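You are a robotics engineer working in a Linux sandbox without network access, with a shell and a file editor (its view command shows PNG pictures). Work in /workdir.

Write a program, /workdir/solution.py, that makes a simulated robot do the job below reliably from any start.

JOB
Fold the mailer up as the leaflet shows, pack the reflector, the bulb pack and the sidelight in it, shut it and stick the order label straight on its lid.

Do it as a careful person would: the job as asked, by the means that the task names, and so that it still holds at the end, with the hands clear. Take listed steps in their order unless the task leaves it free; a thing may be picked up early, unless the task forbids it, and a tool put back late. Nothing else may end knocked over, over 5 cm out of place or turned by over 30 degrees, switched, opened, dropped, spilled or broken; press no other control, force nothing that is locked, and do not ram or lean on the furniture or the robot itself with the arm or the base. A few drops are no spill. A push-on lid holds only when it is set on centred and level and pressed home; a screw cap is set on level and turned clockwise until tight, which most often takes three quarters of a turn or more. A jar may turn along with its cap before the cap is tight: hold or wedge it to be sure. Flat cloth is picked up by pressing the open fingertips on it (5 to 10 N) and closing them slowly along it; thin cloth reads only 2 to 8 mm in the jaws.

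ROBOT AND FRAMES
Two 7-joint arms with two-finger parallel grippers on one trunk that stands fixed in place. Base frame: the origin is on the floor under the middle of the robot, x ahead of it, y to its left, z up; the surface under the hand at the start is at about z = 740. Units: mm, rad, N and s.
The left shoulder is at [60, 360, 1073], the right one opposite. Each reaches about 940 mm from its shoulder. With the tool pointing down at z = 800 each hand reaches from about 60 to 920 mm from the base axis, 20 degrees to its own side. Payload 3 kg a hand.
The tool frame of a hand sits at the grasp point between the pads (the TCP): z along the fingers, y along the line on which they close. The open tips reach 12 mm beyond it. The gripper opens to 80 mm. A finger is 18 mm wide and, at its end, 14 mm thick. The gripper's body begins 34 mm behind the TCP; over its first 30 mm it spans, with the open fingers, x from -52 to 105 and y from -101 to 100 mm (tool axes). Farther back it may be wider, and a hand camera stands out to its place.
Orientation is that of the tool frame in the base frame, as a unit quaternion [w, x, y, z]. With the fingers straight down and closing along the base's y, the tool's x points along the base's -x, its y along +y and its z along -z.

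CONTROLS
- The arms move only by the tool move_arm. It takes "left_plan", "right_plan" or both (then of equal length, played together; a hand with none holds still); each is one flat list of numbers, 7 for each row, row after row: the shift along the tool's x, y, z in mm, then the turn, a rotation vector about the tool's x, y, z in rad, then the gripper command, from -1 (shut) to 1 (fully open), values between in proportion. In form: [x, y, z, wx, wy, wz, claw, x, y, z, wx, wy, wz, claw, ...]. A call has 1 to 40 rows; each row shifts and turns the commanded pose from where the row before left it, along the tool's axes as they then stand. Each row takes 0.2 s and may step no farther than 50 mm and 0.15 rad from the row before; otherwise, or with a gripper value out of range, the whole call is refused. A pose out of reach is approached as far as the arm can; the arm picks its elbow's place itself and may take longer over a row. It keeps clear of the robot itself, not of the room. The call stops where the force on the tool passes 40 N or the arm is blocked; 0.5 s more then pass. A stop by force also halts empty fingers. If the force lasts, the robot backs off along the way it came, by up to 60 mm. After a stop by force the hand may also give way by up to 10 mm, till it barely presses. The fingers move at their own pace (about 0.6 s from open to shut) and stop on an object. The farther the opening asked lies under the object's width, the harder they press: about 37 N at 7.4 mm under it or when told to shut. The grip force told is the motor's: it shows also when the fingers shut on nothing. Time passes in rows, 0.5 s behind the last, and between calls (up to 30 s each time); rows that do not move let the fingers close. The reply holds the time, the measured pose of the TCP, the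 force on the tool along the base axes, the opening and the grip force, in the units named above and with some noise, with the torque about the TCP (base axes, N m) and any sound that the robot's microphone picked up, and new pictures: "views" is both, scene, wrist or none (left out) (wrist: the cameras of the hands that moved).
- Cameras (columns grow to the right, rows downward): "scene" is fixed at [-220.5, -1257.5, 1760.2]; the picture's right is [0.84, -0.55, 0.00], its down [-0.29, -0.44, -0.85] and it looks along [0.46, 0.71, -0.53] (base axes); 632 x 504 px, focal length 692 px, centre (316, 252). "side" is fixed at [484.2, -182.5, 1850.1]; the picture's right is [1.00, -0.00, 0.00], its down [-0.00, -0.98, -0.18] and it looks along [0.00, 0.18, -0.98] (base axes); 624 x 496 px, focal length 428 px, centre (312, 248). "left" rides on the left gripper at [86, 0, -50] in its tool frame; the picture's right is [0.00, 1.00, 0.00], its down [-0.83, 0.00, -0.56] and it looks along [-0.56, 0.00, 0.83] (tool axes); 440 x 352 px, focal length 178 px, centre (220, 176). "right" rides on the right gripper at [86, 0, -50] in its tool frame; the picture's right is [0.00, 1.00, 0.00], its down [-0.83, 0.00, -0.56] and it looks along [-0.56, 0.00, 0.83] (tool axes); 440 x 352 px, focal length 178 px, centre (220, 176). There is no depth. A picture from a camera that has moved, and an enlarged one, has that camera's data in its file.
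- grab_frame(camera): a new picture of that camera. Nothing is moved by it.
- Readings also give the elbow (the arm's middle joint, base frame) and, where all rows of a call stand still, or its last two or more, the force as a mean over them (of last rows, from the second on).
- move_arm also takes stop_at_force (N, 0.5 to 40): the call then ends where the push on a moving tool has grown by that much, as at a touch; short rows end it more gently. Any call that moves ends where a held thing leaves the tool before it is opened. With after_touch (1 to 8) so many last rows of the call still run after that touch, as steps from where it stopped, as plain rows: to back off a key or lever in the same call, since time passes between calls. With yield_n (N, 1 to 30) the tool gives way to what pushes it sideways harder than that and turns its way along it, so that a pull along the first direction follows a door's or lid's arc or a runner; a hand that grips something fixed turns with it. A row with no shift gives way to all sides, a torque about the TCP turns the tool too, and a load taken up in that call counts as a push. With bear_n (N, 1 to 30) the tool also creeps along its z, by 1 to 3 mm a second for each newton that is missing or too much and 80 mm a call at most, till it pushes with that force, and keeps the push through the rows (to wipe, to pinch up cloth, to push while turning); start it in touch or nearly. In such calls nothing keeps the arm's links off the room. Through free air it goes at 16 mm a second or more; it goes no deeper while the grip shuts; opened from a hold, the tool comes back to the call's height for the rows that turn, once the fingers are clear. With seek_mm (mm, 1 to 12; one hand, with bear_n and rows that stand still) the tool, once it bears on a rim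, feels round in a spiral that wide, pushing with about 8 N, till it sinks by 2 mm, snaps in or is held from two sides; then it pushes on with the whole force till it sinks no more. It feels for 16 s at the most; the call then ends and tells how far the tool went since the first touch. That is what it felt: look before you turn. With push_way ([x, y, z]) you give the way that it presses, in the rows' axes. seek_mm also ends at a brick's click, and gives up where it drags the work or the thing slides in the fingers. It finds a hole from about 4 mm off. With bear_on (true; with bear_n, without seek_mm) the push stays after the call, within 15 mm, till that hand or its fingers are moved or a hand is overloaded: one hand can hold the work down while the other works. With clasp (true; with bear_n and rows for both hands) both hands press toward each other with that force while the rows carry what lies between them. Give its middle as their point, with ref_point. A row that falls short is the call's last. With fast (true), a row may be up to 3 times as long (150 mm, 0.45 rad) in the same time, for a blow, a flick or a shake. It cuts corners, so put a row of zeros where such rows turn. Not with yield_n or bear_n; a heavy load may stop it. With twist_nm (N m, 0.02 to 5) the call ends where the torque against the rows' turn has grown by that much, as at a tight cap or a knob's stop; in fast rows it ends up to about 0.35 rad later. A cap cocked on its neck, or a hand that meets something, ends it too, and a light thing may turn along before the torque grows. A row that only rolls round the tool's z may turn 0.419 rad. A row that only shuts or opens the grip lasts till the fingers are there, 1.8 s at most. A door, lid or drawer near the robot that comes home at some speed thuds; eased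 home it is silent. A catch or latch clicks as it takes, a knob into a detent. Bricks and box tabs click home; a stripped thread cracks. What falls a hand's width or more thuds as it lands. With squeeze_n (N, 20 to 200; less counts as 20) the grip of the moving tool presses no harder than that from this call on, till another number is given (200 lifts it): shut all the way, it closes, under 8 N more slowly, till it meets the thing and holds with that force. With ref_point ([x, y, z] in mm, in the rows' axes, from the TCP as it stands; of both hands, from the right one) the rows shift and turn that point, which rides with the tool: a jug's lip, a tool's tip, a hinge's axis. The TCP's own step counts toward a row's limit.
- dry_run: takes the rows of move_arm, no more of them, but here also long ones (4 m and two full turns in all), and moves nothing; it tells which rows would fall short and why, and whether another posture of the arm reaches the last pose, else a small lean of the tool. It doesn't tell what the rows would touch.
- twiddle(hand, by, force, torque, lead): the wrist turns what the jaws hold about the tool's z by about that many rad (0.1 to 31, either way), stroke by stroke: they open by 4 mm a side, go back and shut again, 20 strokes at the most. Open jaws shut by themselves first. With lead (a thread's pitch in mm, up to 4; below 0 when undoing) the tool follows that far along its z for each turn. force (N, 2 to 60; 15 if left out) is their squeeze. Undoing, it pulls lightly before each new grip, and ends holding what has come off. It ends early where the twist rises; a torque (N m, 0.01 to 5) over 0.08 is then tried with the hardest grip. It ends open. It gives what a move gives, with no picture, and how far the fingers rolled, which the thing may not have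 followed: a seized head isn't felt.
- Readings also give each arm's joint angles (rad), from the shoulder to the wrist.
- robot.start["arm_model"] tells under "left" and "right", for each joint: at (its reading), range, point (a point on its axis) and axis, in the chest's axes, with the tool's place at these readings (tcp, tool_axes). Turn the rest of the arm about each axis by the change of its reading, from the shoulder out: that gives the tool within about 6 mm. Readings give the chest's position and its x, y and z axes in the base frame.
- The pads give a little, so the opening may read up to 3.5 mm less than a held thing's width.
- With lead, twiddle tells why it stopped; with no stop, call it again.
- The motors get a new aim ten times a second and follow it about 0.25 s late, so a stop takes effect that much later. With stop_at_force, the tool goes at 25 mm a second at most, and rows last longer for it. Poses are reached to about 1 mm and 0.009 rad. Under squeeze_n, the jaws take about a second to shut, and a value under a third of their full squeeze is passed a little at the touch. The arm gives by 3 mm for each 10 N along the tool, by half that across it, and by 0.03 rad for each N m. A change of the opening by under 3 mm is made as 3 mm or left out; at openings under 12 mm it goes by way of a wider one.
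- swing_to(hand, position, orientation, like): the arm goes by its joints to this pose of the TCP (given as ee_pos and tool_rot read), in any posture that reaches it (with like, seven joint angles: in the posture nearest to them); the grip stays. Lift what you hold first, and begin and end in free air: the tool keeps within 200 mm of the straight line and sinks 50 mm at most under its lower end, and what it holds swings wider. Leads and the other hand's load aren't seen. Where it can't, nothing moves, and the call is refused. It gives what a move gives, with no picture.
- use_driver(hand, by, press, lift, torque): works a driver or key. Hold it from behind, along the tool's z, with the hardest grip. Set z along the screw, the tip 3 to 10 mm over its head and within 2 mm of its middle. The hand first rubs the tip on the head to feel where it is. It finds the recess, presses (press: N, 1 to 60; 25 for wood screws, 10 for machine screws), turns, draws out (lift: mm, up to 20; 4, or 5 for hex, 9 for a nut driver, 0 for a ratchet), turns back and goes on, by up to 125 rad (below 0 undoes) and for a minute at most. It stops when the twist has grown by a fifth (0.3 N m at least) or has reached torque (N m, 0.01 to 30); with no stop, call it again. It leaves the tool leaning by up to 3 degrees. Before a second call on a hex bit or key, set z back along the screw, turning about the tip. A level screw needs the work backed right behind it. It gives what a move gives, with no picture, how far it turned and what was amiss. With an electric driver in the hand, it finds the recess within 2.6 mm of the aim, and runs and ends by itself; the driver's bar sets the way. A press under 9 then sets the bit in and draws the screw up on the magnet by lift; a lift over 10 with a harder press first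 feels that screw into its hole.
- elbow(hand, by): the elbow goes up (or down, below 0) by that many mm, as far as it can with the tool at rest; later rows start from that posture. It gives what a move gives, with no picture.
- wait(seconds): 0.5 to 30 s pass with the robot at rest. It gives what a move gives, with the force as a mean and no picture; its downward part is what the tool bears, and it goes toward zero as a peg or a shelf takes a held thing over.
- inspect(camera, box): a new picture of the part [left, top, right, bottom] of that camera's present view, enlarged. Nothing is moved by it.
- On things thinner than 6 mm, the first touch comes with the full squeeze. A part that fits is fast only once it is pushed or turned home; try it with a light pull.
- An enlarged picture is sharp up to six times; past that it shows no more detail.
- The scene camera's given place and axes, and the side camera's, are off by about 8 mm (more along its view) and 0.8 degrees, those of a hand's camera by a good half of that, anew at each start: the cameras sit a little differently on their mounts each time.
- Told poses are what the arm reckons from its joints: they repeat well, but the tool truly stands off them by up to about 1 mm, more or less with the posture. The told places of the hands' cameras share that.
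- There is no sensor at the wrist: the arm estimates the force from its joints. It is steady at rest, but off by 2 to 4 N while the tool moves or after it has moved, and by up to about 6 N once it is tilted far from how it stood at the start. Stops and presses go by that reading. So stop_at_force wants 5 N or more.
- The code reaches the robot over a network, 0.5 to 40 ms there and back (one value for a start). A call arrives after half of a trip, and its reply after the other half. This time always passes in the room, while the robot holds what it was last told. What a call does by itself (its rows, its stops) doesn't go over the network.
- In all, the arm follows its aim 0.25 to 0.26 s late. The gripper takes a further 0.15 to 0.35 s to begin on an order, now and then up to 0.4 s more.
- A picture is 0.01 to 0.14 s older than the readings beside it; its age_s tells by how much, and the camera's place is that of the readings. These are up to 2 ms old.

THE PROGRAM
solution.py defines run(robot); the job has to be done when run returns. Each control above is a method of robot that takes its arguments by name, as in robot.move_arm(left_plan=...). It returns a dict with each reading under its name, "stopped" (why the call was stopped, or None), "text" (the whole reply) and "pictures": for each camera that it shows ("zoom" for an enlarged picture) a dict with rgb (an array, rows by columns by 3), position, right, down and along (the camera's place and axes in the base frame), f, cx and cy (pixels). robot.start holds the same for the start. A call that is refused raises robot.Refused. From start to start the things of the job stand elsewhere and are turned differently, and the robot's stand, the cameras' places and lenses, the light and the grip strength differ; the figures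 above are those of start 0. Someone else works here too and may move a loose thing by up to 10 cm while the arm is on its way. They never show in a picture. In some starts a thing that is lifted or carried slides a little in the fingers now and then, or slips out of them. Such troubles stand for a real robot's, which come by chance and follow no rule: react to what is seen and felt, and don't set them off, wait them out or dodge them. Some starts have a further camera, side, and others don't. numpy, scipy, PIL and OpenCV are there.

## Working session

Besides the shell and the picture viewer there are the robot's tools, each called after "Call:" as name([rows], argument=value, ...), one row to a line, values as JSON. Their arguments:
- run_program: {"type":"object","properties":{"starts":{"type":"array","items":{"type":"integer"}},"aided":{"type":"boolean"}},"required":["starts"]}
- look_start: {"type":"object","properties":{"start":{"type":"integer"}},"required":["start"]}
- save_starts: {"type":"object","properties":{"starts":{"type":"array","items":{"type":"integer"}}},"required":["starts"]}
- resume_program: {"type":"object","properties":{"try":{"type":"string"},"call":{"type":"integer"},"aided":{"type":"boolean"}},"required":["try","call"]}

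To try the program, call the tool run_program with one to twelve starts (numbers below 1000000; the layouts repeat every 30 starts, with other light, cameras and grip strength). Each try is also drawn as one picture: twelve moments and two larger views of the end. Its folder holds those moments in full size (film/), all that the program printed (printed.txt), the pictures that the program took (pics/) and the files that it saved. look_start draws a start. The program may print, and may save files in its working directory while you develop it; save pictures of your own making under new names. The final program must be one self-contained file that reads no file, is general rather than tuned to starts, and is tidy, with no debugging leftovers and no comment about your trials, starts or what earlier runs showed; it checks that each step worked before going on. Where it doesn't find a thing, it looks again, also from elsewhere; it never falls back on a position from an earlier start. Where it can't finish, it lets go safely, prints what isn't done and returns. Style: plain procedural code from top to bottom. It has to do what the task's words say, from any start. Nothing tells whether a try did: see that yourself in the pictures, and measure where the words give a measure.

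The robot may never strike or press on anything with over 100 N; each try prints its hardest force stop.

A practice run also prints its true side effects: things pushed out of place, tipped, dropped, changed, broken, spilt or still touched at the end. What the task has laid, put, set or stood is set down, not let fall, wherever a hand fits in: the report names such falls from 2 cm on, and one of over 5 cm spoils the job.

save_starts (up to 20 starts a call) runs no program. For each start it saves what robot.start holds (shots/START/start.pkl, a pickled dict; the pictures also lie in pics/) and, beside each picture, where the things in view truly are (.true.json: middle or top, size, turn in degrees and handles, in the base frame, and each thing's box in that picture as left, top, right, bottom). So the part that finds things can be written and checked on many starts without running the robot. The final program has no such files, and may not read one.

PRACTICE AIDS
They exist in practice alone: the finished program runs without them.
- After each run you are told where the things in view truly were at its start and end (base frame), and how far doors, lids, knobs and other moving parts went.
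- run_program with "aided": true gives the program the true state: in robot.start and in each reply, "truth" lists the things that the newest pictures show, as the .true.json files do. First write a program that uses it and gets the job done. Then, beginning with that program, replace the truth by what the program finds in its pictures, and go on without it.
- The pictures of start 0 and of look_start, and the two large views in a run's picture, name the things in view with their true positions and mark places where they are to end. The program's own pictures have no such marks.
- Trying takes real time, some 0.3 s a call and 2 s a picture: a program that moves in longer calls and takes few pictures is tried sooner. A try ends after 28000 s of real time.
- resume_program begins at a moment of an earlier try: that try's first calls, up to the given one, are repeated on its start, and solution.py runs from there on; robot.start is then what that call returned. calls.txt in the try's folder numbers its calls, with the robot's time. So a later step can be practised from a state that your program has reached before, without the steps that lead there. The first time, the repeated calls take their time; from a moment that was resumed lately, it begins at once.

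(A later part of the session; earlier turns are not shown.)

View /tmp/m.png

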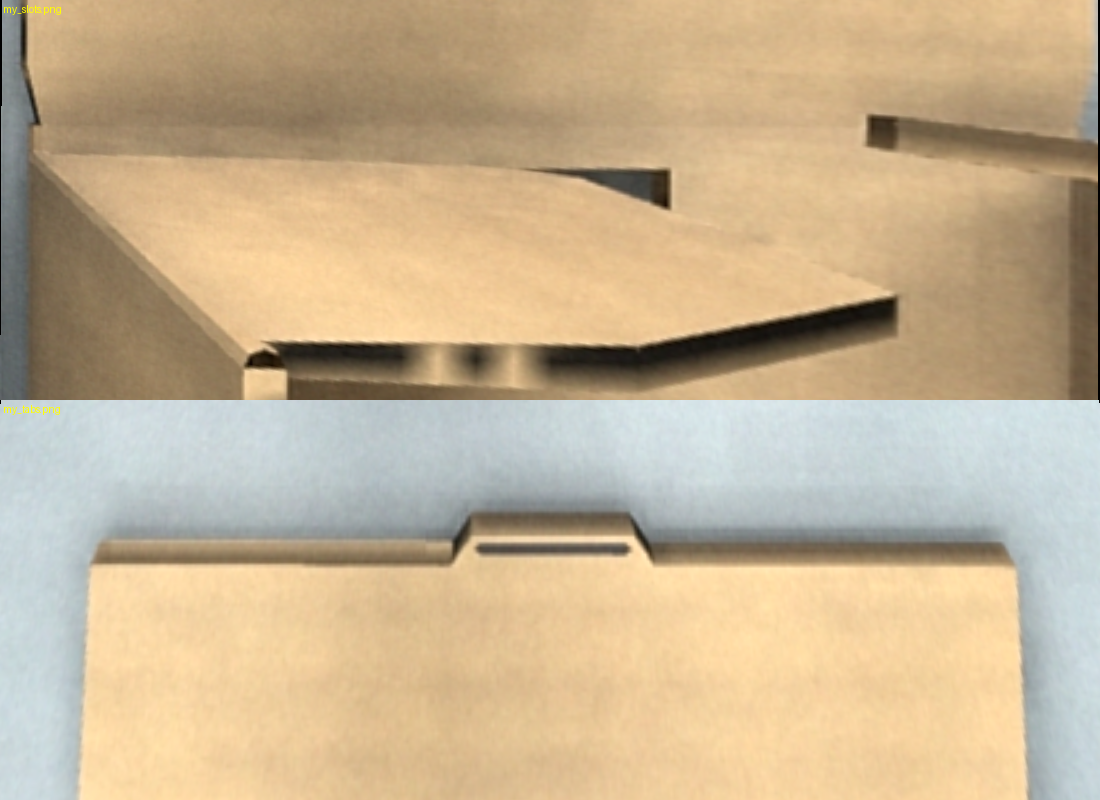

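```bash
cd /workdir; ls; wc -l src/*.py; cat mk.sh res.sh ed.py; cat src/core.py
```

```text
__pycache__
ed.py
geo.py
last.sh
lib0.py
lib1.py
logs.sh
mk.sh
mock.py
mont.py
pics
rect.py
res.sh
runs
shots
solution.py
src
start0
tmp
  215 src/core.py
   66 src/dev.py
   83 src/job.py
   81 src/look.py
   39 src/main.py
  121 src/move_things.py
  115 src/plan.py
  209 src/see.py
  378 src/steps.py
 1307 total
cd /workdir/src; cat core.py see.py plan.py dev.py look.py move_things.py steps.py job.py main.py > ../solution.py; python3 -m py_compile ../solution.py
# sh res.sh run_folder n  <<< body   : builds solution.py that resumes from that state
python3 - "$1" "$2" <<'P' > /tmp/head.py
import sys, glob, base64, zlib
f = glob.glob(f'/workdir/runs/{sys.argv[1]}/**/state_{sys.argv[2]}.pkl', recursive=True)[0]
print('\n\nSTATE =', repr(base64.b64encode(zlib.compress(open(f, 'rb').read()))))
print('''
def run(robot):
    import pickle, base64, zlib
    begin(robot); aided, aim = S['aided'], S['aim']
    S.update(pickle.loads(zlib.decompress(base64.b64decode(STATE)))); S['aided'] = aided; S['quiet'] = 1
    S['cams'] = {}
    for c in ('side', 'scene'):
        try:
            S['cams'][c] = robot.grab_frame(camera=c)['pictures'][c]; S['n'] += 1
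            break
        except robot.Refused:
            pass
    try:
        body()
    except Trouble as e:
        log('TROUBLE', e); print(e)


def stages(first, last=99):
    for name, stage, *args in STAGES[first:last + 1]:
        ok = stage(*args); log('STAGE', name, ok); angles(); save(name)
        if not ok: break


def body():''')
P
cat /tmp/head.py > /workdir/src/main.py; cat >> /workdir/src/main.py; sh /workdir/mk.sh
def sub(f,a,b):
    f='/workdir/src/'+f+'.py'; s=open(f).read(); assert a in s,(f,a); open(f,'w').write(s.replace(a,b,1))
def fn(f,name,new):
    import re
    f='/workdir/src/'+f+'.py'; s=open(f).read(); m=re.search(r'^def '+name+r'\(.*?(?=^\S|\Z)',s.replace('\ndef '+name,'\ndef '+name),re.S|re.M) if 0 else None
    i=s.index('\ndef '+name+'(')+1; j=re.search(r'\n\n\n\S|\Z',s[i:]).start()+i
    open(f,'w').write(s[:i]+new.strip('\n')+(s[j:] or '\n'))
import heapq
import re

import cv2
import numpy as np
from scipy.optimize import least_squares
from scipy.spatial.transform import Rotation

HANDS = ('left', 'right')
SIDE = {'left': 1, 'right': -1}
S = {}


class Trouble(Exception):
    """A step did not work."""


def vec(*numbers):
    return np.array(numbers, float)


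def sin(a):
    return np.sin(np.radians(a))


def cos(a):
    return np.cos(np.radians(a))


def wrap(a, middle=0.0, period=360.0):
    return (a - middle + period / 2) % period - period / 2 + middle


def heading(v):
    return np.degrees(np.arctan2(v[1], v[0]))


def rot_x(a):
    return np.array([[1, 0, 0], [0, cos(a), -sin(a)], [0, sin(a), cos(a)]])


def rot_y(a):
    return np.array([[cos(a), 0, sin(a)], [0, 1, 0], [-sin(a), 0, cos(a)]])


def rot_z(a):
    return np.array([[cos(a), -sin(a), 0], [sin(a), cos(a), 0], [0, 0, 1]])


def attitude(camera, lean=0.0, toward=0.0):
    """Fingers down, the camera at the heading `camera`, the wrist leant by `lean` to the heading `toward`."""
    return rot_z(toward) @ rot_y(lean) @ rot_z(camera - toward) @ np.diag([1.0, -1, -1])


def split_attitude(hand, R):
    """The camera's heading, within the range of this hand's wrist, and the lean as a level vector."""
    lean, toward = np.degrees(np.arccos(np.clip(-R[2, 2], -1, 1))), heading(-R[:, 2])
    upright = rot_z(toward) @ rot_y(-lean) @ rot_z(-toward) @ R
    middle = SIDE[hand] * (120 + 60 * min(1, max(0, SIDE[hand] * lean * sin(toward) / 20)))
    return vec(wrap(heading(upright[:, 0]), middle), lean * cos(toward), lean * sin(toward))


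def measured(hand):
    w, x, y, z = S['reading'][hand + '_tool_rot']
    return vec(*S['reading'][hand + '_ee_pos']), Rotation.from_quat([x, y, z, w]).as_matrix()


def force(hand):
    return vec(*S['reading'][hand + '_contact_force'])


def width(hand):
    return S['reading'][hand + '_width']


def order(control, **arguments):
    S['reading'] = getattr(S['robot'], control)(**arguments)
    S['clicks'] += 'click' in S['reading']['text']
    S['n'] += 1  # DEV
    return S['reading']


def fill_in(hand, way, step, turn):
    """The poses (position, axes, opening) of `way`, with so many between them that each is one row."""
    p0, R0, _ = S['aim'][hand]
    poses = []
    for p1, R1, opening in way:
        spin = Rotation.from_matrix(R0.T @ R1).as_rotvec()
        n = int(max(1, np.ceil(np.linalg.norm(p1 - p0) / step - 1e-6), np.ceil(np.linalg.norm(spin) / turn)))
        poses += [(p0 + (p1 - p0) * t, R0 @ Rotation.from_rotvec(spin * t).as_matrix(), opening)
                  for t in np.arange(1, n + 1) / n]
        p0, R0 = p1, R1
    return poses


def plan_for(hand, poses):
    plan = []
    for (p0, R0, _), (p1, R1, opening) in zip([S['aim'][hand]] + poses, poses):
        plan += [*(R0.T @ (p1 - p0)), *Rotation.from_matrix(R0.T @ R1).as_rotvec(), np.clip(opening / 40 - 1, -1, 1)]
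    return [float(x) for x in plan]


def move_both(ways, step=45.0, turn=0.14, jolts=2):
    """Moves the hands along their ways together, and goes on after so many stops; one more is a Trouble."""
    while ways:
        ways = {hand: fill_in(hand, way, step, turn) for hand, way in ways.items()}
        count = max(len(way) for way in ways.values())
        ways = {hand: way + way[-1:] * (count - len(way)) for hand, way in ways.items()}
        done = min(count, 40)
        reply = order('move_arm', **{hand + '_plan': plan_for(hand, way[:done]) for hand, way in ways.items()})
        stop, short = reply['stopped'], 'out of reach' in reply['text']
        row = re.search(r'(?:stopped in|the arm can:) row (\d+)', reply['text'])
        done = min(done, int(row.group(1))) if row else done
        if stop:
            ways = {hand: ways.get(hand, [S['aim'][hand]] * count) for hand in HANDS}
        for hand, way in ways.items():
            S['aim'][hand] = way[done - 1]
            note(hand)  # DEV
            if stop or short:
                S['aim'][hand] = (*measured(hand), way[done - 1][2])
        jolts -= short or 'left the tool' not in (stop or 'left the tool')
        if jolts < 0 or short and done == count and any(np.linalg.norm(S['aim'][hand][0] - way[-1][0]) > 15 for hand, way in ways.items()):
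            raise Trouble('a pose is out of reach' if short else 'the arm met something')
        done = max(done - 2, 0) if stop else done
        ways = {hand: way[done:] for hand, way in ways.items() if done < count}


def move(hand, way, **options):
    move_both({hand: way}, **options)


def grip(hand, opening, **options):
    move(hand, [(*S['aim'][hand][:2], opening)], **options)


def shifted(pose, by, opening=None):
    return pose[0] + vec(*by), pose[1], pose[2] if opening is None else opening


def backed(pose, distance):
    return shifted(pose, -distance * pose[1][:, 2])


def way_over(hand, pose, height):
    """A way up to `height` over the table, across with the wrist turning within its range, and down to `pose`."""
    p0, R0, opening = S['aim'][hand]
    a, b = (vec(p[0], p[1], max(p[2], S['table'] + height)) for p in (p0, pose[0]))
    start, end = split_attitude(hand, R0), split_attitude(hand, pose[1])
    n = int(max(np.linalg.norm(b - a) / 42, np.linalg.norm(end - start) / 7.2)) + 1
    way = [(a, R0, opening)]
    for t in np.arange(1, n + 1) / n:
        camera, *lean = start + (end - start) * t
        way.append((a + (b - a) * t, attitude(camera, np.hypot(*lean), heading(lean)), pose[2]))
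    return way + [pose]


def travel_both(poses, height):
    """Takes the hands through free air to their poses, and sets the reckoning of these by the readings."""
    move_both({hand: way_over(hand, pose, height) for hand, pose in poses.items()})
    for hand, (aim, axes, opening) in poses.items():
        p, R = measured(hand)
        if not S.get('mute'): log(f"    drift#{S['n']}", hand[0], (aim - p).round(1), (1000 * Rotation.from_matrix(axes @ R.T).as_rotvec()).round())  # DEV
        S['aim'][hand] = (p + np.clip((aim - p) / 2, -0.5, 0.5), axes if np.trace(R.T @ axes) > 2.9998 else R, opening)


def travel(hand, pose, height=120.0):
    travel_both({hand: pose}, height)


def rest_pose(hand):
    return vec(490, S['mailer'][1] + 340 * SIDE[hand], S['table'] + 290), attitude(180), 80


def rest(*hands):
    travel_both({hand: rest_pose(hand) for hand in hands}, 290)


def feel_table(poses):
    """Touches the table with fingertips that stand on it at `poses`, and tells how much higher it is for each hand."""
    move_both({hand: [shifted(pose, (0, 0, 3))] for hand, pose in poses.items()})
    for hand in poses:
        p, R, opening = S['aim'][hand]
        S['aim'][hand] = (vec(p[0], p[1], measured(hand)[0][2]), R, opening)
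    move_both({hand: [shifted(pose, (0, 0, -1.2))] for hand, pose in poses.items()}, step=1.2)
    heights = {hand: measured(hand)[0][2] - pose[0][2] for hand, pose in poses.items()}
    log('    table', [round(float(z), 1) for z in heights.values()])  # DEV
    move_both({hand: [shifted(pose, (0, 0, 3.5))] for hand, pose in poses.items()})
    if max(heights.values()) > 2:
        raise Trouble('a finger came down on the card')
    return heights


def press(hand, way, newtons, free):
    """Goes on along `way` till the hand presses with that force; `free` is what it read in free air."""
    for _ in range(4):
        missing = newtons + (force(hand) - free) @ way
        if missing < 2:
            break
        move(hand, [shifted(S['aim'][hand], way * min(missing / 3, 2.5))])


def on_mailer(point, R, opening, finger=(0, 0, 12), side=1):
    """The pose that puts the tool's point `finger` at `point` of the mailer's frame; side -1 mirrors it."""
    x, y, yaw = S['mailer']
    p = vec(*point) - R @ vec(*finger)
    if side < 0:
        p, R = p * vec(-1, 1, 1), np.diag([-1.0, 1, 1]) @ R @ np.diag([1.0, -1, 1])
    return vec(x, y, S['table']) + rot_z(yaw) @ p, rot_z(yaw) @ R, opening


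def along(table, step):
    """The rows of `table`, filled in so that its first column goes in steps of `step` at the most."""
    table = np.array(table, float)
    keys = np.linspace(table[0, 0], table[-1, 0], int(np.ceil((table[-1, 0] - table[0, 0]) / step)) + 1)
    return np.stack([np.interp(keys, table[:, 0], column) for column in table.T], 1)
```

```bash
cd /workdir; cat src/steps.py
```

```text
def press_down(hand, point, R, opening, height=120.0, side=1):
    """Presses the fingertips on the card at `point`, which holds the mailer on the table."""
    lowest = vec(6 * -np.sign(round(R[2, 0], 2)), 0, 9)
    touch = on_mailer((*point, 6), R, opening, lowest, side)
    travel(hand, shifted(touch, (0, 0, 8)), height)
    free = force(hand)
    move(hand, [shifted(touch, (0, 0, -4))], step=2)
    press(hand, vec(0, 0, -1), 14, free)


def withdraw(hand, height=130.0, away=(0, 0, 10)):
    """Takes the hand `away` from the work, up, and out to its own side."""
    p, R, opening = shifted(S['aim'][hand], away)
    z = max(p[2], S['table'] + height)
    aside = vec(np.clip(p[0], 480, 650), S['mailer'][1] + 310 * SIDE[hand], z)
    move(hand, [(p, R, opening), (vec(p[0], p[1], z), R, opening), (aside, R, opening)])


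def inner_corner(R, inward, opening=80):
    """The outer tip corner of the finger that stands toward `inward`, in tool axes."""
    return vec(0, np.sign(R[:, 1] @ vec(*inward)) * (opening / 2 + 13.5), 12)


def fold_front_wall():
    press_down('left', (25, 26), attitude(270, 42, 90), 50)

    def at(y, z, lean=0.0):
        R = attitude(180, lean, 270)
        return on_mailer((-50, y, z), R, 80, inner_corner(R, (0, 1, 0)))

    travel('right', at(-120, 8))
    table = feel_table({'right': at(-120, 0)})['right']
    move('right', [at(-119, table + 1), at(-111.5, table + 0.6)], step=1.5)
    arc = along([(3, 60.5, 0), (60, 60, 0), (100, 59.5, 12), (125, 61, 14), (147, 62.5, 14)], 4)
    move('right', [at(-51.5 - r * cos(a) + 1.2 * sin(a), 1.5 + r * sin(a) - 1.2 * cos(a), lean) for a, r, lean in arc])
    angles()  # DEV
    order('wait', seconds=8)
    move('right', [at(-10, 60, 14), at(-60, 80, 8), at(-90, 90)], step=15)
    withdraw('left')


def lift_flap_edge():
    press_down('right', (-40, 170), attitude(55, 42, 235), 40)
    R = attitude(180)

    def at(y, z):
        return on_mailer((40, y, z), R, 80, inner_corner(R, (0, -1, 0)))

    travel('left', at(277, 8))
    table = feel_table({'left': at(277, 0)})['left']
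    move('left', [at(275, table + 1), at(267, table + 0.6)], step=1.5)
    move('left', [at(214.2 + 53 * cos(a) + 1.2 * sin(a), 1.5 + 53 * sin(a) - 1.2 * cos(a)) for a in range(4, 53, 4)])
    angles()  # DEV
    order('wait', seconds=3)
    move('left', [at(265, 44), at(285, 42), at(320, 50)], step=8)
    move('right', [shifted(S['aim']['right'], (0, 0, 12)), backed(shifted(S['aim']['right'], (0, 0, 12)), 50)])
    withdraw('right')


def raise_back_wall():
    press_down('right', (-188, 0), attitude(180), 66)

    def under(x, y, z, lean):
        return on_mailer((x, y, z), attitude(90, lean, 90), 12, (-9, 0, 12))

    travel('left', under(-30, 286, 12, 22))
    move('left', [under(-30, 277, 9, 24), under(-30, 260, 9, 24)], step=6)
    lift = along([(0, 260, 9, 24), (2, 257, 18, 33), (5, 251, 36, 43), (8, 243, 56, 52), (11, 232, 70, 58)], 1)
    slide = along([(0, 232, 70, 58), (9, 202, 74, 61), (18, 180, 87, 68), (27, 158, 94, 72), (36, 136, 90, 70),
                   (45, 112, 80, 64), (54, 90, 68, 58), (60, 74, 61, 53)], 1)
    arc = along([(72, 60, 50), (85, 56, 44), (100, 55, 33), (120, 55, 22), (143, 55, 12)], 4)
    way = [under(-30, *row[1:]) for row in lift]
    way += [under(-55 + 22 * abs((k + 1) % 6 - 3), y, z, lean) for k, y, z, lean in slide]
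    way += [under(0, 51.5 + r * cos(a), r * sin(a), lean) for a, r, lean in arc]
    move('left', way[:40])
    angles()  # DEV
    move('left', way[40:])
    angles()  # DEV
    order('wait', seconds=8)
    move('left', way[-1:72:-2])
    angles()  # DEV
    withdraw('right')


def other(hand):
    return HANDS[1 - HANDS.index(hand)]


def leant(camera, x, y):
    return attitude(camera, np.hypot(x, y), heading((x, y)))


def wall_grip(hand, opening, z=45.0, y=0.0, tilt=0.0):
    """The hold on the front wall, which leans out a little; `tilt` lifts the far end of the mailer."""
    edge = vec(88.2, 0, 0)
    point = edge + rot_y(tilt) @ (vec(55, y - 53.5, z) - edge)
    return on_mailer(point, rot_y(tilt) @ rot_x(2.6) @ attitude(0, 25, 0), opening, side=-SIDE[hand])


def take_front_wall(hand):
    travel(hand, backed(wall_grip(hand, 40, y=-30), 40), 250)
    move(hand, [backed(wall_grip(hand, 40, y=-3), 35), wall_grip(hand, 40, y=-3), wall_grip(hand, 0, y=-1), wall_grip(hand, 0, y=-1), wall_grip(hand, 0)], step=15)


def carry(hand, goal):
    """Slides the mailer, held by its front wall, to the place (x, y, yaw)."""
    start = vec(*S['mailer'])
    n = int(max(np.linalg.norm(goal[:2] - start[:2]) / 15, abs(goal[2] - start[2]) / 5)) + 1
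    way = []
    for t in np.arange(n + 1) / n:
        S['mailer'] = start + (goal - start) * t
        way.append(wall_grip(hand, 0, 46.5))
    move(hand, way + [wall_grip(hand, 0, 43)])


def fold_front_ear(hand):
    side = -SIDE[hand]

    def at(a, z=26.0):
        off = 1.5 + 9 * abs(cos(a)) + 6.75 * abs(sin(a))
        r = np.interp(a, (0, 60, 100, 155), (36, 36, 41, 34))
        point = (85 + r * cos(a) + off * sin(a), -51.5 + r * sin(a) - off * cos(a), z)
        R = attitude(270)
        return on_mailer(point, R, 80, vec(0, 46.75 * np.sign(R[:, 1] @ vec(-1, 0, 0)), 12), side)

    travel(hand, at(-35, 80), 130)
    move(hand, [at(-35)] + [at(a) for a in range(-25, 156, 10)], step=20)
    angles()  # DEV
    order('wait', seconds=8)
    move(hand, [at(140), at(125), at(110), at(95), at(95, 90)], step=20)
    angles()  # DEV


def fold_back_ear(hand):
    side = -SIDE[hand]
    table = [(-10, 1, 36, -8, 124, 86, 36), (15, -8, 38, -3, 127, 63, 38), (40, -16, 41, 2, 119, 39, 41),
             (65, -50, 40, -13, 108, 30, 41), (90, -83, 40, -29, 92, 29, 41), (125, -100, 46, -31, 72, 26, 42), (158, -98, 37, -32, 57, 36, 38)]
    way = [on_mailer(row[4:], leant(*row[1:4]), 63, (0, -38.25, 12), side) for row in along(table, 5)]
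    travel(hand, shifted(way[0], (0, SIDE[hand] * 70, 10), 80), 200)
    move(hand, [shifted(way[0], (0, 0, 0), 80)], step=20)
    move(hand, way, step=20)
    angles()  # DEV
    order('wait', seconds=8)
    move(hand, way[-1:18:-2])
    angles()  # DEV
    withdraw(hand, 200)


def fold_side_wall(hand):
    holder = other(hand)

    def at(x, z, camera, lean, opening):
        """The inner finger's tip at (x, z)."""
        return on_mailer((x, -8, z), rot_x(8 * (camera - 180) / 90) @ attitude(camera, lean, 0), opening, (0, opening / 2, 12), -SIDE[hand])

    def astride(z, lean, opening):
        """The outer finger's tip on the outer wall at the height z."""
        return on_mailer((90.3, -8, z), rot_x(8) @ attitude(270, lean, 0), opening, (0, -opening / 2, 12), -SIDE[hand])

    travel(hand, at(245, 20, 180, 48, 0), 240)
    move(holder, [wall_grip(holder, 0, tilt=7)], turn=0.03)
    angles()  # DEV
    move(hand, [at(235, 11, 180, 48, 0), at(202, 11, 180, 48, 0)], step=12)
    move_both({hand: [at(202 - k, 11 + 5.5 * k, 180, 49, 0) for k in range(1, 6)],
               holder: [wall_grip(holder, 0, 45 - 0.4 * k, tilt=7 - 1.4 * k) for k in range(1, 6)]})
    angles()  # DEV
    curl = along([(0, 197, 38, 180, 50, 0), (4, 178, 64, 180, 50, 0), (8, 157, 84, 200, 50, 0), (14, 135, 93, 240, 50, 0),
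                  (19, 110, 96, 270, 50, 0), (23, 90, 99, 270, 50, 49), (27, 59, 93, 270, 50, 49)], 1)
    move(hand, [at(*row[1:]) for row in curl])
    angles()  # DEV
    let_go_front_wall(holder)
    angles()  # DEV
    push_lid_upright(holder)
    roll = along([(0, 55, 50, 49), (6, 42, 35, 45), (11, 37, 20, 38), (15, 32, 8, 30.5), (18, 29, 0, 23)], 1)
    way = [astride(*row[1:]) for row in roll]
    move(hand, way[:14])
    order('wait', seconds=5)
    move(hand, way[14:])
    clicks = S['clicks']
    tab(hand, 'rolled')  # DEV
    for play in (0.5, 0.9, 0.2, 0.6):
        move(hand, [astride(z, 0, opening) for z, opening in ((30, 20), (30.7, 17), (31.3, 14), (31.7, 0), (32, 0))])
        grip(hand, 0)
        tab(hand, 'shut')  # DEV
        opening = width(hand) + play
        grip(hand, 14)
        tab(hand, 'open')  # DEV
        grip(hand, opening)
        tab(hand, 'play')  # DEV
        move(hand, [astride(26, 0, opening)], step=2)
        tab(hand, 'down')  # DEV
        move(hand, [astride(19, 0, opening)], step=2)
        tab(hand, 'pressed')  # DEV
        if S['clicks'] > clicks:
            break
        grip(hand, 20)
    move(hand, [backed(S['aim'][hand], 70)[:2] + (22,)], step=15)
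    move(holder, [shifted(S['aim'][holder], (20, 0, 70))])
    withdraw(holder, 260)
    withdraw(hand, 250, (0, 60 * SIDE[hand], 10))
    return S['clicks'] > clicks


def let_go_front_wall(hand):
    move(hand, [wall_grip(hand, 30, 44)] * 4 + [backed(wall_grip(hand, 30), 45)], step=15)


def push_lid_upright(hand):
    """Pushes the back wall upright by the flap, so that its ears pass under the tops of the side walls."""
    def at(y, z):
        return on_mailer((15, y, z), attitude(0, 25, 0), 0, side=-SIDE[hand])

    travel(hand, at(185, 240), 250)
    move(hand, [at(185, 172), at(150, 178), at(100, 186), at(60, 188), at(44, 188)], step=12)
    angles()  # DEV


def put_in(name, x, y, z, lean):
    def at(x, y, z, lean=0.0, opening=0):
        return on_mailer((x, y - 8, z), rot_y(lean) @ attitude(270), opening)

    travel('left', at(-230, -15, 32), 44)
    in_hand('left', name)
    travel('left', at(x, -15, 90, lean), 102)
    in_hand('left', name)
    opening = width('left') + 9
    move('left', [at(x, y, 88, lean), at(x, y, z, lean)], step=12)
    angles()  # DEV
    move('left', [at(x, y, z, lean, opening)] * 3 + [at(x, y, 90, lean, opening), at(x, -15, 92, lean, opening)], step=20)
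    goods()  # DEV
    travel('left', at(-230, -15, 92, 0, 80), 104)


def from_side(hand, point, opening, finger):
    return on_mailer(point, attitude(180, 77, 0), opening, finger, -SIDE[hand])


def hold_box(hand):
    """Presses the fingertips on the top of the side wall."""
    touch = from_side(hand, (86, -10, 66), 44, (-9, 0, 12))
    travel(hand, shifted(touch, (0, 35 * SIDE[hand], 12)), 130)
    move(hand, [shifted(touch, (0, 0, 5))], step=12)
    move(hand, [shifted(touch, (0, 0, -2.5))], step=2.5)


def let_go_box(hand):
    p, R, opening = S['aim'][hand]
    move(hand, [(p + vec(0, 0, 8), R, opening), (p + vec(0, 70 * SIDE[hand], 30), R, opening)], step=20)


def lean_lid_back(hand):
    def at(y, z):
        return on_mailer((15, y, z), attitude(0, 25, 0), 0, side=-SIDE[hand])

    travel(hand, at(-35, 225), 240)
    move(hand, [at(-35, 192), at(20, 196), at(62, 196)], step=10)
    angles()  # DEV
    order('wait', seconds=5)
    move(hand, [at(0, 196), at(-10, 240)], step=15)
    angles()  # DEV


def fold_wing(hand):
    def at(a, r, opening):
        corner = opening / 2 + 13.5 * (a < 90)
        point = (77.2 + r * cos(a) + 1.5 * sin(a), 54 - r * sin(a) + 1.5 * cos(a), 98)
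        R = attitude(180, 77, 0)
        return from_side(hand, point, opening, (0, corner * np.sign(R[:, 1] @ vec(0, -1, 0)), 12))

    out = along([(-25, 36, 40), (85, 36, 40)], 10)
    back = along([(95, 24, 40), (115, 30, 34), (135, 32, 26), (155, 32, 16.5)], 5)
    first = at(*out[0])
    travel(hand, shifted(first, (0, 50 * SIDE[hand], 10)), 130)
    move(hand, [at(*row) for row in out], step=20)
    angles()  # DEV
    move(hand, [at(*row) for row in back])
    angles()  # DEV
    order('wait', seconds=8)
    move(hand, [at(*row[:2], row[2] + 6) for row in back[::-2]] + [backed(at(*back[0][:2], 46), 50)], step=15)
    angles()  # DEV


def over_lid(hand, y, z, lean, opening, depth=12):
    """The hand astride lid and flap, with the point `depth` of its rear finger's face at (y, z)."""
    return on_mailer((12, y, z), rot_x(lean) @ attitude(0), opening, (0, -opening / 2, depth), -SIDE[hand])


def fold_flap(hand):
    """Presses the flap over with the palm, while the fingers keep it from slipping away."""
    travel(hand, over_lid(hand, 85, 240, 0, 80), 250)
    press = [over_lid(hand, y, z, 0, opening, -34) for y, z, opening in ((85, 222, 80), (72, 205, 80), (58, 180, 80), (54, 167, 80), (54, 167, 63))]
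    move(hand, press, step=8)
    angles()  # DEV
    tilt = [over_lid(hand, 53.5, 166.5, lean, 63, -34) for lean in range(6, 49, 6)]
    move(hand, tilt)
    angles()  # DEV
    order('wait', seconds=8)
    move(hand, tilt[::-1] + [over_lid(hand, 55, 170, 0, 80, -34)])
    angles()  # DEV


def shut_lid(hand):
    opening = 44

    def push(lid, reach, lean):
        """The rear fingertip on the lid."""
        return over_lid(hand, *(vec(51.5, 64.5) + rot_z(lid)[:2, :2] @ vec(1.0, reach)), lean, opening)

    def tuck(lid, flap):
        """The front fingertip on the flap, and the rear one just over the lid."""
        tip = vec(0, 99.7) + rot_z(flap)[:2, :2] @ vec(1.0, 30)
        lean = max(0, lid - np.degrees(np.arccos((2.0 - tip[0]) / opening)))
        y, z = vec(51.5, 64.5) + rot_z(lid)[:2, :2] @ tip + opening * vec(cos(lean), sin(lean))
        return over_lid(hand, y, z, lean, opening)

    first = tuck(0, 78)
    move(hand, [shifted(S['aim'][hand], (0, 0, 62)), shifted(first, (0, 0, 12)), shifted(first, (0, 0, 12))], step=20)
    for part in ([(0, 78), (10, 90), (34, 96)], [(34, 96), (50, 113)], [(50, 113), (58, 113), (66, 109)]):
        move(hand, [tuck(*row) for row in along(part, 2.5)])
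        angles()  # DEV
    move(hand, [push(*row) for row in along([(67, 60, 19), (72, 60, 12), (78, 60, 2), (87, 60, -8)], 1.5)])
    angles()  # DEV
    for press in (0, 1.5, 3):
        move(hand, [shifted(push(90, 60, -8), (0, 0, -press))], step=2)
        angles()  # DEV
    move(hand, [shifted(push(90, 60, -8), (0, 0, 60))], step=5)
    angles()  # DEV


def label_grip(opening, shift=(0, 0, 0), lean=59.0):
    """The pinch on the near right corner of the label."""
    turn = rot_z(S['label'][2])
    R = turn @ attitude(270, lean, 0)
    return lifted(S['label'][:2], LABEL_HEIGHT) + turn @ (vec(22, -19, 0) + vec(*shift)) - 12 * R[:, 2], R, opening


def take_label():
    travel('right', label_grip(80, (0, 10, 85), 25), 200)
    order('wait', seconds=0.5)
    place, share = refine([snapshot('right')], 'label', edges_of(LABEL, (LABEL_HEIGHT,) * 2), S['label'], (14, 6, 3))
    log(f"  label#{S['n']}", place.round(1), (place - S['label']).round(1), round(share, 2))  # DEV
    S['label'] = place
    move('right', [label_grip(30, (50, 0, 60), 45), label_grip(30, (35, 0, 4))], step=20)
    move('right', [label_grip(30)], step=8)
    move('right', [label_grip(0, (0, 0, z)) for z in (0, 0, 1, 2, 3, 3, 3)])
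    lab()  # DEV
    move('right', [label_grip(0, (0, 0, 15)), label_grip(0, (0, 0, 60))], step=4)
    lab()  # DEV


def stick_label():
    def held(x, z, opening=0):
        return on_mailer((x, -19, 66 + z), attitude(270, 59, 0), opening)

    def on_lid(x, z, opening=12):
        return on_mailer((x, 0, 66 + z), attitude(180, 25, 180), opening, (9, 0, 12))

    travel('right', held(31.5, 50), 140)
    views = look_from({'left': on_mailer((-35, -29, 275), attitude(180), 80)})
    guess = placed((9.5, 0), S['mailer'])
    log('  held label', refine(views, 'label', edges_of(LABEL, (108,) * 2), (*guess, S['mailer'][2]), (8, 4, 2)), guess, S['mailer'][2])  # DEV
    lab()  # DEV
    move('left', [on_mailer((-150, 0, 200), attitude(180, 25, 180), 12)])
    move('right', [held(32, 35), held(35.5, 26), held(38, 19)], step=3)
    lab()  # DEV
    travel('left', on_lid(-9, 20), 100)
    move('left', [on_lid(-9, 4), on_lid(-9, -2)], step=4)
    lab()  # DEV
    move('right', [held(38, 19, 13)] * 4)
    move('right', [held(57, 22, 13), held(82, 34, 13)], step=4)
    lab()  # DEV
    withdraw('right', 150)
    for x in (-9, 10, 30, 50):
        move('left', [shifted(S['aim']['left'], (0, 0, 14)), on_lid(x, 12, 22), on_lid(x, 12, 22), on_lid(x, 3, 22), on_lid(x, -2, 22)], step=10)
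    lab()  # DEV
    withdraw('left', 150)
```

```bash
cd /workdir; cat src/job.py src/dev.py tmp/main_stage.py src/look.py
```

```text
def hold_facing(hand):
    """Takes the mailer by its front wall and, unless it stands there, slides it to the place facing the robot."""
    take_front_wall(hand)
    if np.abs(S['mailer'] - S['facing']).max() > 8 or abs(S['mailer'][2] + 90) > 3:
        carry(hand, S['facing'])


def front_wall():
    fold_front_wall()
    S['folded'].add('front wall')
    return is_bare(look_at_mailer(), (-60, -30, 30, 60), (-68,), (3,))


def back_wall():
    lift_flap_edge()
    raise_back_wall()
    withdraw('left', 280, (0, 50, 40))
    S['folded'].add('back wall')
    return is_bare(look_at_mailer(), (-50, 0, 50), (150, 190), (3,))


def ears(hand):
    hold_facing(other(hand))
    fold_front_ear(hand)
    fold_back_ear(hand)
    views = look_from({hand: on_mailer((150, 0, 180), attitude(0), 80, side=-SIDE[hand])})
    let_go_front_wall(other(hand))
    look_at_mailer()
    return all(is_bare(views, (105, 115, 125), (y,), (35, 42), -SIDE[hand]) for y in (-54, 54))


def side_wall(hand):
    hold_facing(other(hand))
    clicked = fold_side_wall(hand)
    S['folded'].add(hand + ' wall')
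    return is_bare(look_at_mailer(), (115, 150), (-30, 0, 30), (3,), -SIDE[hand]) and clicked


def lean_lid():
    hold_box('left')
    lean_lid_back('right')
    let_go_box('left')
    look_at_mailer()
    return True


def pack(name, *spot):
    if not any(take_good('left', name) for _ in range(4)):
        return False
    put_in(name, *spot)
    return True


def wing(hand):
    hold_box(other(hand))
    fold_wing(hand)
    let_go_box(other(hand))
    return is_bare(look_at_mailer(), (100, 110, 120), (54,), (110, 130), -SIDE[hand])


def shut():
    hold_box('left')
    fold_flap('right')
    shut_lid('right')
    let_go_box('left')
    S['folded'].add('lid')
    return is_bare(look_at_mailer(), (-40, 0, 40), (53,), (110, 130, 150))


def label():
    take_label()
    stick_label()
    look_at_mailer()
    return True


STAGES = [('the front wall', front_wall), ('the back wall', back_wall), ('the right ears', ears, 'right'), ('the left ears', ears, 'left'),
          ('the left side wall', side_wall, 'left'), ('the right side wall', side_wall, 'right'), ('opening the lid', lean_lid),
          ('the reflector', pack, 'reflector', -45, 3, 14, 17), ('the bulb pack', pack, 'bulb pack', -2, 4, 21.5, 0),
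          ('the sidelight', pack, 'sidelight', 43, 4, 29.5, -15), ('the left wing', wing, 'left'), ('the right wing', wing, 'right'),
          ('shutting', shut), ('the label', label)]


LOG = open('log.txt', 'w')
def log(*a): print(*a, file=LOG, flush=True)
def note(h):
    r = S['reading']; p, R = measured(h)
    ex = [l for l in r['text'].split('\n') if not (l.startswith(('left_', 'right_', 'chest', 't:', 'truth', 'stopped in', 'stops so')) or 'allow a turn' in l)]
    x, y, yaw = S.get('mailer', (0, 0, 0)); Q = rot_z(-yaw)
    q = Q @ (p + 12 * R[:, 2] - vec(x, y, S['table'])); F = Q @ force(h); e = Q @ (S['aim'][h][0] - p)
    f = lambda v: ' '.join('%.0f' % x for x in v); g = lambda v: ' '.join('%.1f' % x for x in v)
    if S.get('quiet') and not r['stopped'] and not ex and np.linalg.norm(F) < 5: return
    log(f"#{S['n']} t{r['t']:.0f} {h[0]} p {f(q)} e {g(e)} F {f(F)} w{width(h):.0f}", *(['q', g(r[h + '_joint angles'])] if S.get('joints') or 'reach' in r['text'] else []), (r['stopped'] or '')[:75], *[e[:200] for e in ex])
def truth(cams=('side',)):
    T = {}
    for c in cams:
        S['n'] += 1
        T.update({t['name']: t for t in S['robot'].grab_frame(camera=c).get('truth', [])})
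    return T
SHORT = lambda n: ''.join(w[0] for w in n.split()[1:])
def angles(cams=('side',), tag=''):
    if not S.get('aided') or S.get('mute'): return
    T = truth(S.get('watch', cams if 'side' in S['cams'] else ('scene',))); m = T.get('mailer')
    log(f"   #{S['n']}", tag, m and (*[round(x) for x in m['centre'][:2]], round(m['yaw']), m['tilt']), ' '.join(f"{SHORT(n)}={t['now']:.0f}" for n, t in sorted(T.items()) if 'now' in t and abs(t['now']) > 1.5))
    return T
def exact(T):
    m = T['mailer']; yaw = m['yaw']; c = vec(*m['centre'][:2])
    S['mailer'] = (c[0], c[1], yaw)
def zoom_at(cam, P, half):
    c = S['cams'][cam]
    d = np.array(P, float) - np.array(c['position']); z = d @ np.array(c['along'])
    u = c['cx'] + c['f'] * (d @ np.array(c['right'])) / z; v = c['cy'] + c['f'] * (d @ np.array(c['down'])) / z
    r = c['f'] * half / z; H, W = c['rgb'].shape[:2]; S['n'] += 1
    return S['robot'].inspect(camera=cam, box=[float(b) for b in [max(0, u - r * 1.25), max(0, v - r), min(W, u + r * 1.25), min(H, v + r)]])
def shot(cam='scene', at=(0, 0, 60), half=170):
    if cam not in S['cams']:
        S['n'] += 1; S['cams'][cam] = S['robot'].grab_frame(camera=cam)['pictures'][cam]
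    r = zoom_at(cam, on_mailer(at, np.eye(3), 0, (0, 0, 0))[0], half)
    T = {t['name']: t for t in r.get('truth', [])}; m = T.get('mailer')
    log(f"    shot#{S['n']}", m and (m['centre'], m['yaw'], m['tilt']), ' '.join(f"{SHORT(n)}={t['now']:.0f}" for n, t in sorted(T.items()) if 'now' in t and abs(t['now']) > 1.5))
    return T
def begin(robot, n=0):
    np.set_printoptions(precision=2, suppress=True, linewidth=250); np.seterr(all='ignore')
    S.update(aided='truth' in robot.start, folded=set(), grey={}, mount={h: np.zeros(6) for h in HANDS}, clicks=0, robot=robot, reading=robot.start, n=n, table=740.0, cams={k: v for k, v in robot.start.get('pictures', {}).items() if k in ('scene', 'side')})
    S['aim'] = {h: (*measured(h), width(h)) for h in HANDS}


def save(tag):
    log(f"SAVE {tag} n={S['n']}", repr({k: (np.round(v, 2).tolist() if isinstance(v, np.ndarray) else v) for k, v in S.items() if k in ('mailer', 'folded')}))
    import pickle
    pickle.dump({k: v for k, v in S.items() if k not in ('robot', 'reading', 'cams')}, open(f"state_{S['n']}.pkl", 'wb'))

def local(t):
    x, y, yaw = S['mailer']
    return (rot_z(-yaw) @ (vec(*t['centre']) - vec(x, y, S['table']))).round(), round(wrap(t['yaw'] - yaw)), t.get('tilt')
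def goods():
    if S.get('aided'):
        T = truth(('side', 'left') if 'side' in S['cams'] else ('scene', 'left')); log('   goods', *[f"{n[0]} {local(T[n])}" for n in GOODS if n in T])
def lab():
    if S.get('aided'):
        T = truth(('scene', 'right')); t = T.get('order label'); log(f"   lab#{S['n']}", t and (t['centre'], t['yaw'], local(t), t['foot_top_z']))
def tab(hand, tag=''):
    if not S.get('aided'): return
    T = truth(S.get('watch', ('side', hand) if 'side' in S['cams'] else ('scene', hand))); a = [T.get(f'mailer {hand} {n}', {}).get('now', np.nan) for n in ('outer wall', 'wall top', 'inner wall')]
    c = np.cumsum(a); L = vec(63, 6.8, 63.8); p, R = measured(hand); x, y, yaw = S['mailer']; q = rot_z(-yaw) @ (p + 12 * R[:, 2] - vec(x, y, S['table'])); F = rot_z(-yaw) @ force(hand)
    m = T.get('mailer'); dx = m and (rot_z(-yaw) @ (vec(*m['centre']) - vec(x, y, 0)))[0]
    log(f"   tab#{S['n']}", tag, a, 'X %.1f z %.1f' % (88.2 + L @ cos(c), 1.5 + L @ sin(c)), 'tip %.1f %.1f' % (abs(q[0]), q[2]), 'w%.1f' % width(hand), F.round(), 'clicks', S['clicks'], 'box %.0f' % (dx or 0))


def run(robot):
    begin(robot); S['quiet'] = 1
    try:
        survey(); choose_places(); log(S['crosswise'], S['facing'])
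        clear_the_way(); lay_crosswise(); save('crosswise')
        for name, stage, *args in STAGES:
            ok = stage(*args); log('STAGE', name, ok); angles(); save(name)
            if not ok: break
    except Trouble as e:
        log('TROUBLE', e); print(e)


def look_from(poses):
    """Takes the hands to their poses, high over the work, and returns their views."""
    move_both({hand: way_over(hand, pose, pose[0][2] - S['table']) + [pose] for hand, pose in poses.items()})
    return [snapshot(hand) for hand in poses]


def look_around(hands=HANDS, rise=0.0):
    views = []
    for x, y, z, camera, lean in ((560, 440, 350, 90, 12), (560, 180, 320, 90, 0), (690, 190, 320, 20, 0),
                                  (580, 170, 320, 180, 0), (400, 170, 320, 180, 0)):
        views += look_from({hand: (vec(x - rise, SIDE[hand] * y - 40, S['table'] + z + rise),
                                   attitude(SIDE[hand] * camera, lean, -90 * SIDE[hand]), 80) for hand in hands})
    return views


def survey():
    """Finds the blank, the goods, the label, the leaflet and the table's edges, and how the cameras sit."""
    for rise in (0, 40):
        views = look_around(rise=rise)
        blank, quality = find_blank(views)
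        log('blank', blank, quality)  # DEV
        if quality < 0.6:
            continue
        S['mailer'] = calibrate(views, blank)
        S['leaflet'] = find_leaflet(views)
        found = {name: find_good(views, name) for name in GOODS}
        found['label'] = find_label(views[1:4:2])
        places = np.array([place for place, _ in found.values()])
        S['near'] = max(table_edge(views, 0, places[:, 0].min() - 30, -1, (-700, 450)), S['leaflet'].min() - 560)
        S['end'] = table_edge(views, 1, max(places[:, 1].max() + 30, 380), 1, (S['near'] + 20, S['near'] + 450))
        log(S['mailer'], S['mount'], 'near', S['near'], 'end', S['end'], 'far', S['leaflet'].min(), found)  # DEV
        if min(quality for _, quality in found.values()) > 0.2:
            S['goods'] = {name: found[name][0] for name in GOODS}
            S['label'] = refine(views[1:2], 'label', edges_of(LABEL, (LABEL_HEIGHT,) * 2), found['label'][0])[0]
            return
    raise Trouble('not all things of the job were found')


def mailer_outline():
    """What the mailer covers of the table as far as it is folded, and those of its edges that have a sure place."""
    folded = S['folded']
    outline, edges = BLANK.copy(), edges_of(BLANK)
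    box = edges_of(rounded(179.4, 106.6, 0.1), (0.5, 65))
    parts = {'front wall': (0, -1), 'back wall': (0, 1), 'left wall': (-1, 0), 'right wall': (1, 0)}
    for part, out in parts.items():
        limit = 89.7 if out[0] else 53.3
        if part in folded:
            outline -= np.maximum(outline @ out - limit, 0)[:, None] * out
            edges = edges[edges[:, :2] @ out < limit + 0.5]
            if part != 'back wall' or 'lid' in folded:
                edges = np.r_[edges, box[box[:, 2:4] @ out > 0.9]]
    return outline, edges


def look_at_mailer(hands=HANDS, aside=True):
    """Measures anew where the mailer is, and returns the views."""
    outline, edges = mailer_outline()
    for attempt in range(3):
        x, y = placed(MIDDLE * ('back wall' not in S['folded']), S['mailer'])
        views = look_from({hand: (vec(max(x - 100, 380), y + 150 * SIDE[hand], S['table'] + 280 + 30 * attempt), attitude(180), 80) for hand in hands})
        place, share = refine(views, 'card', edges, S['mailer'])
        if share < 0.5:
            guess = match(votes_of(views, 'card', 3), outline, S['mailer'][2] + np.arange(-40, 41, 4), 4)[0]
            place, share = max((place, share), refine(views, 'card', edges, guess, (16, 8, 4, 2)), key=lambda fit: fit[1])
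        log(f"  look#{S['n']}", place.round(1), 'moved', (place - S['mailer']).round(1), round(share, 2))  # DEV
        if share > 0.3:
            S['mailer'] = place
            if aside:
                rest(*hands)
            return views
    raise Trouble('the mailer was not found')


def is_bare(views, xs, ys, zs, side=1):
    """Is there no card at these points of the mailer's frame?"""
    points = np.array([[on_mailer((x, y, z), np.eye(3), 0, (0, 0, 0), side)[0] for x in xs for y in ys for z in zs]])
    bare = np.any([likeness('card', sample(view['rgb'], project(view, points))) < 0.4 for view in views], 0)
    log('  bare', xs, ys, zs, side, bare.mean().round(2))  # DEV
    return bare.mean() > 0.6
```

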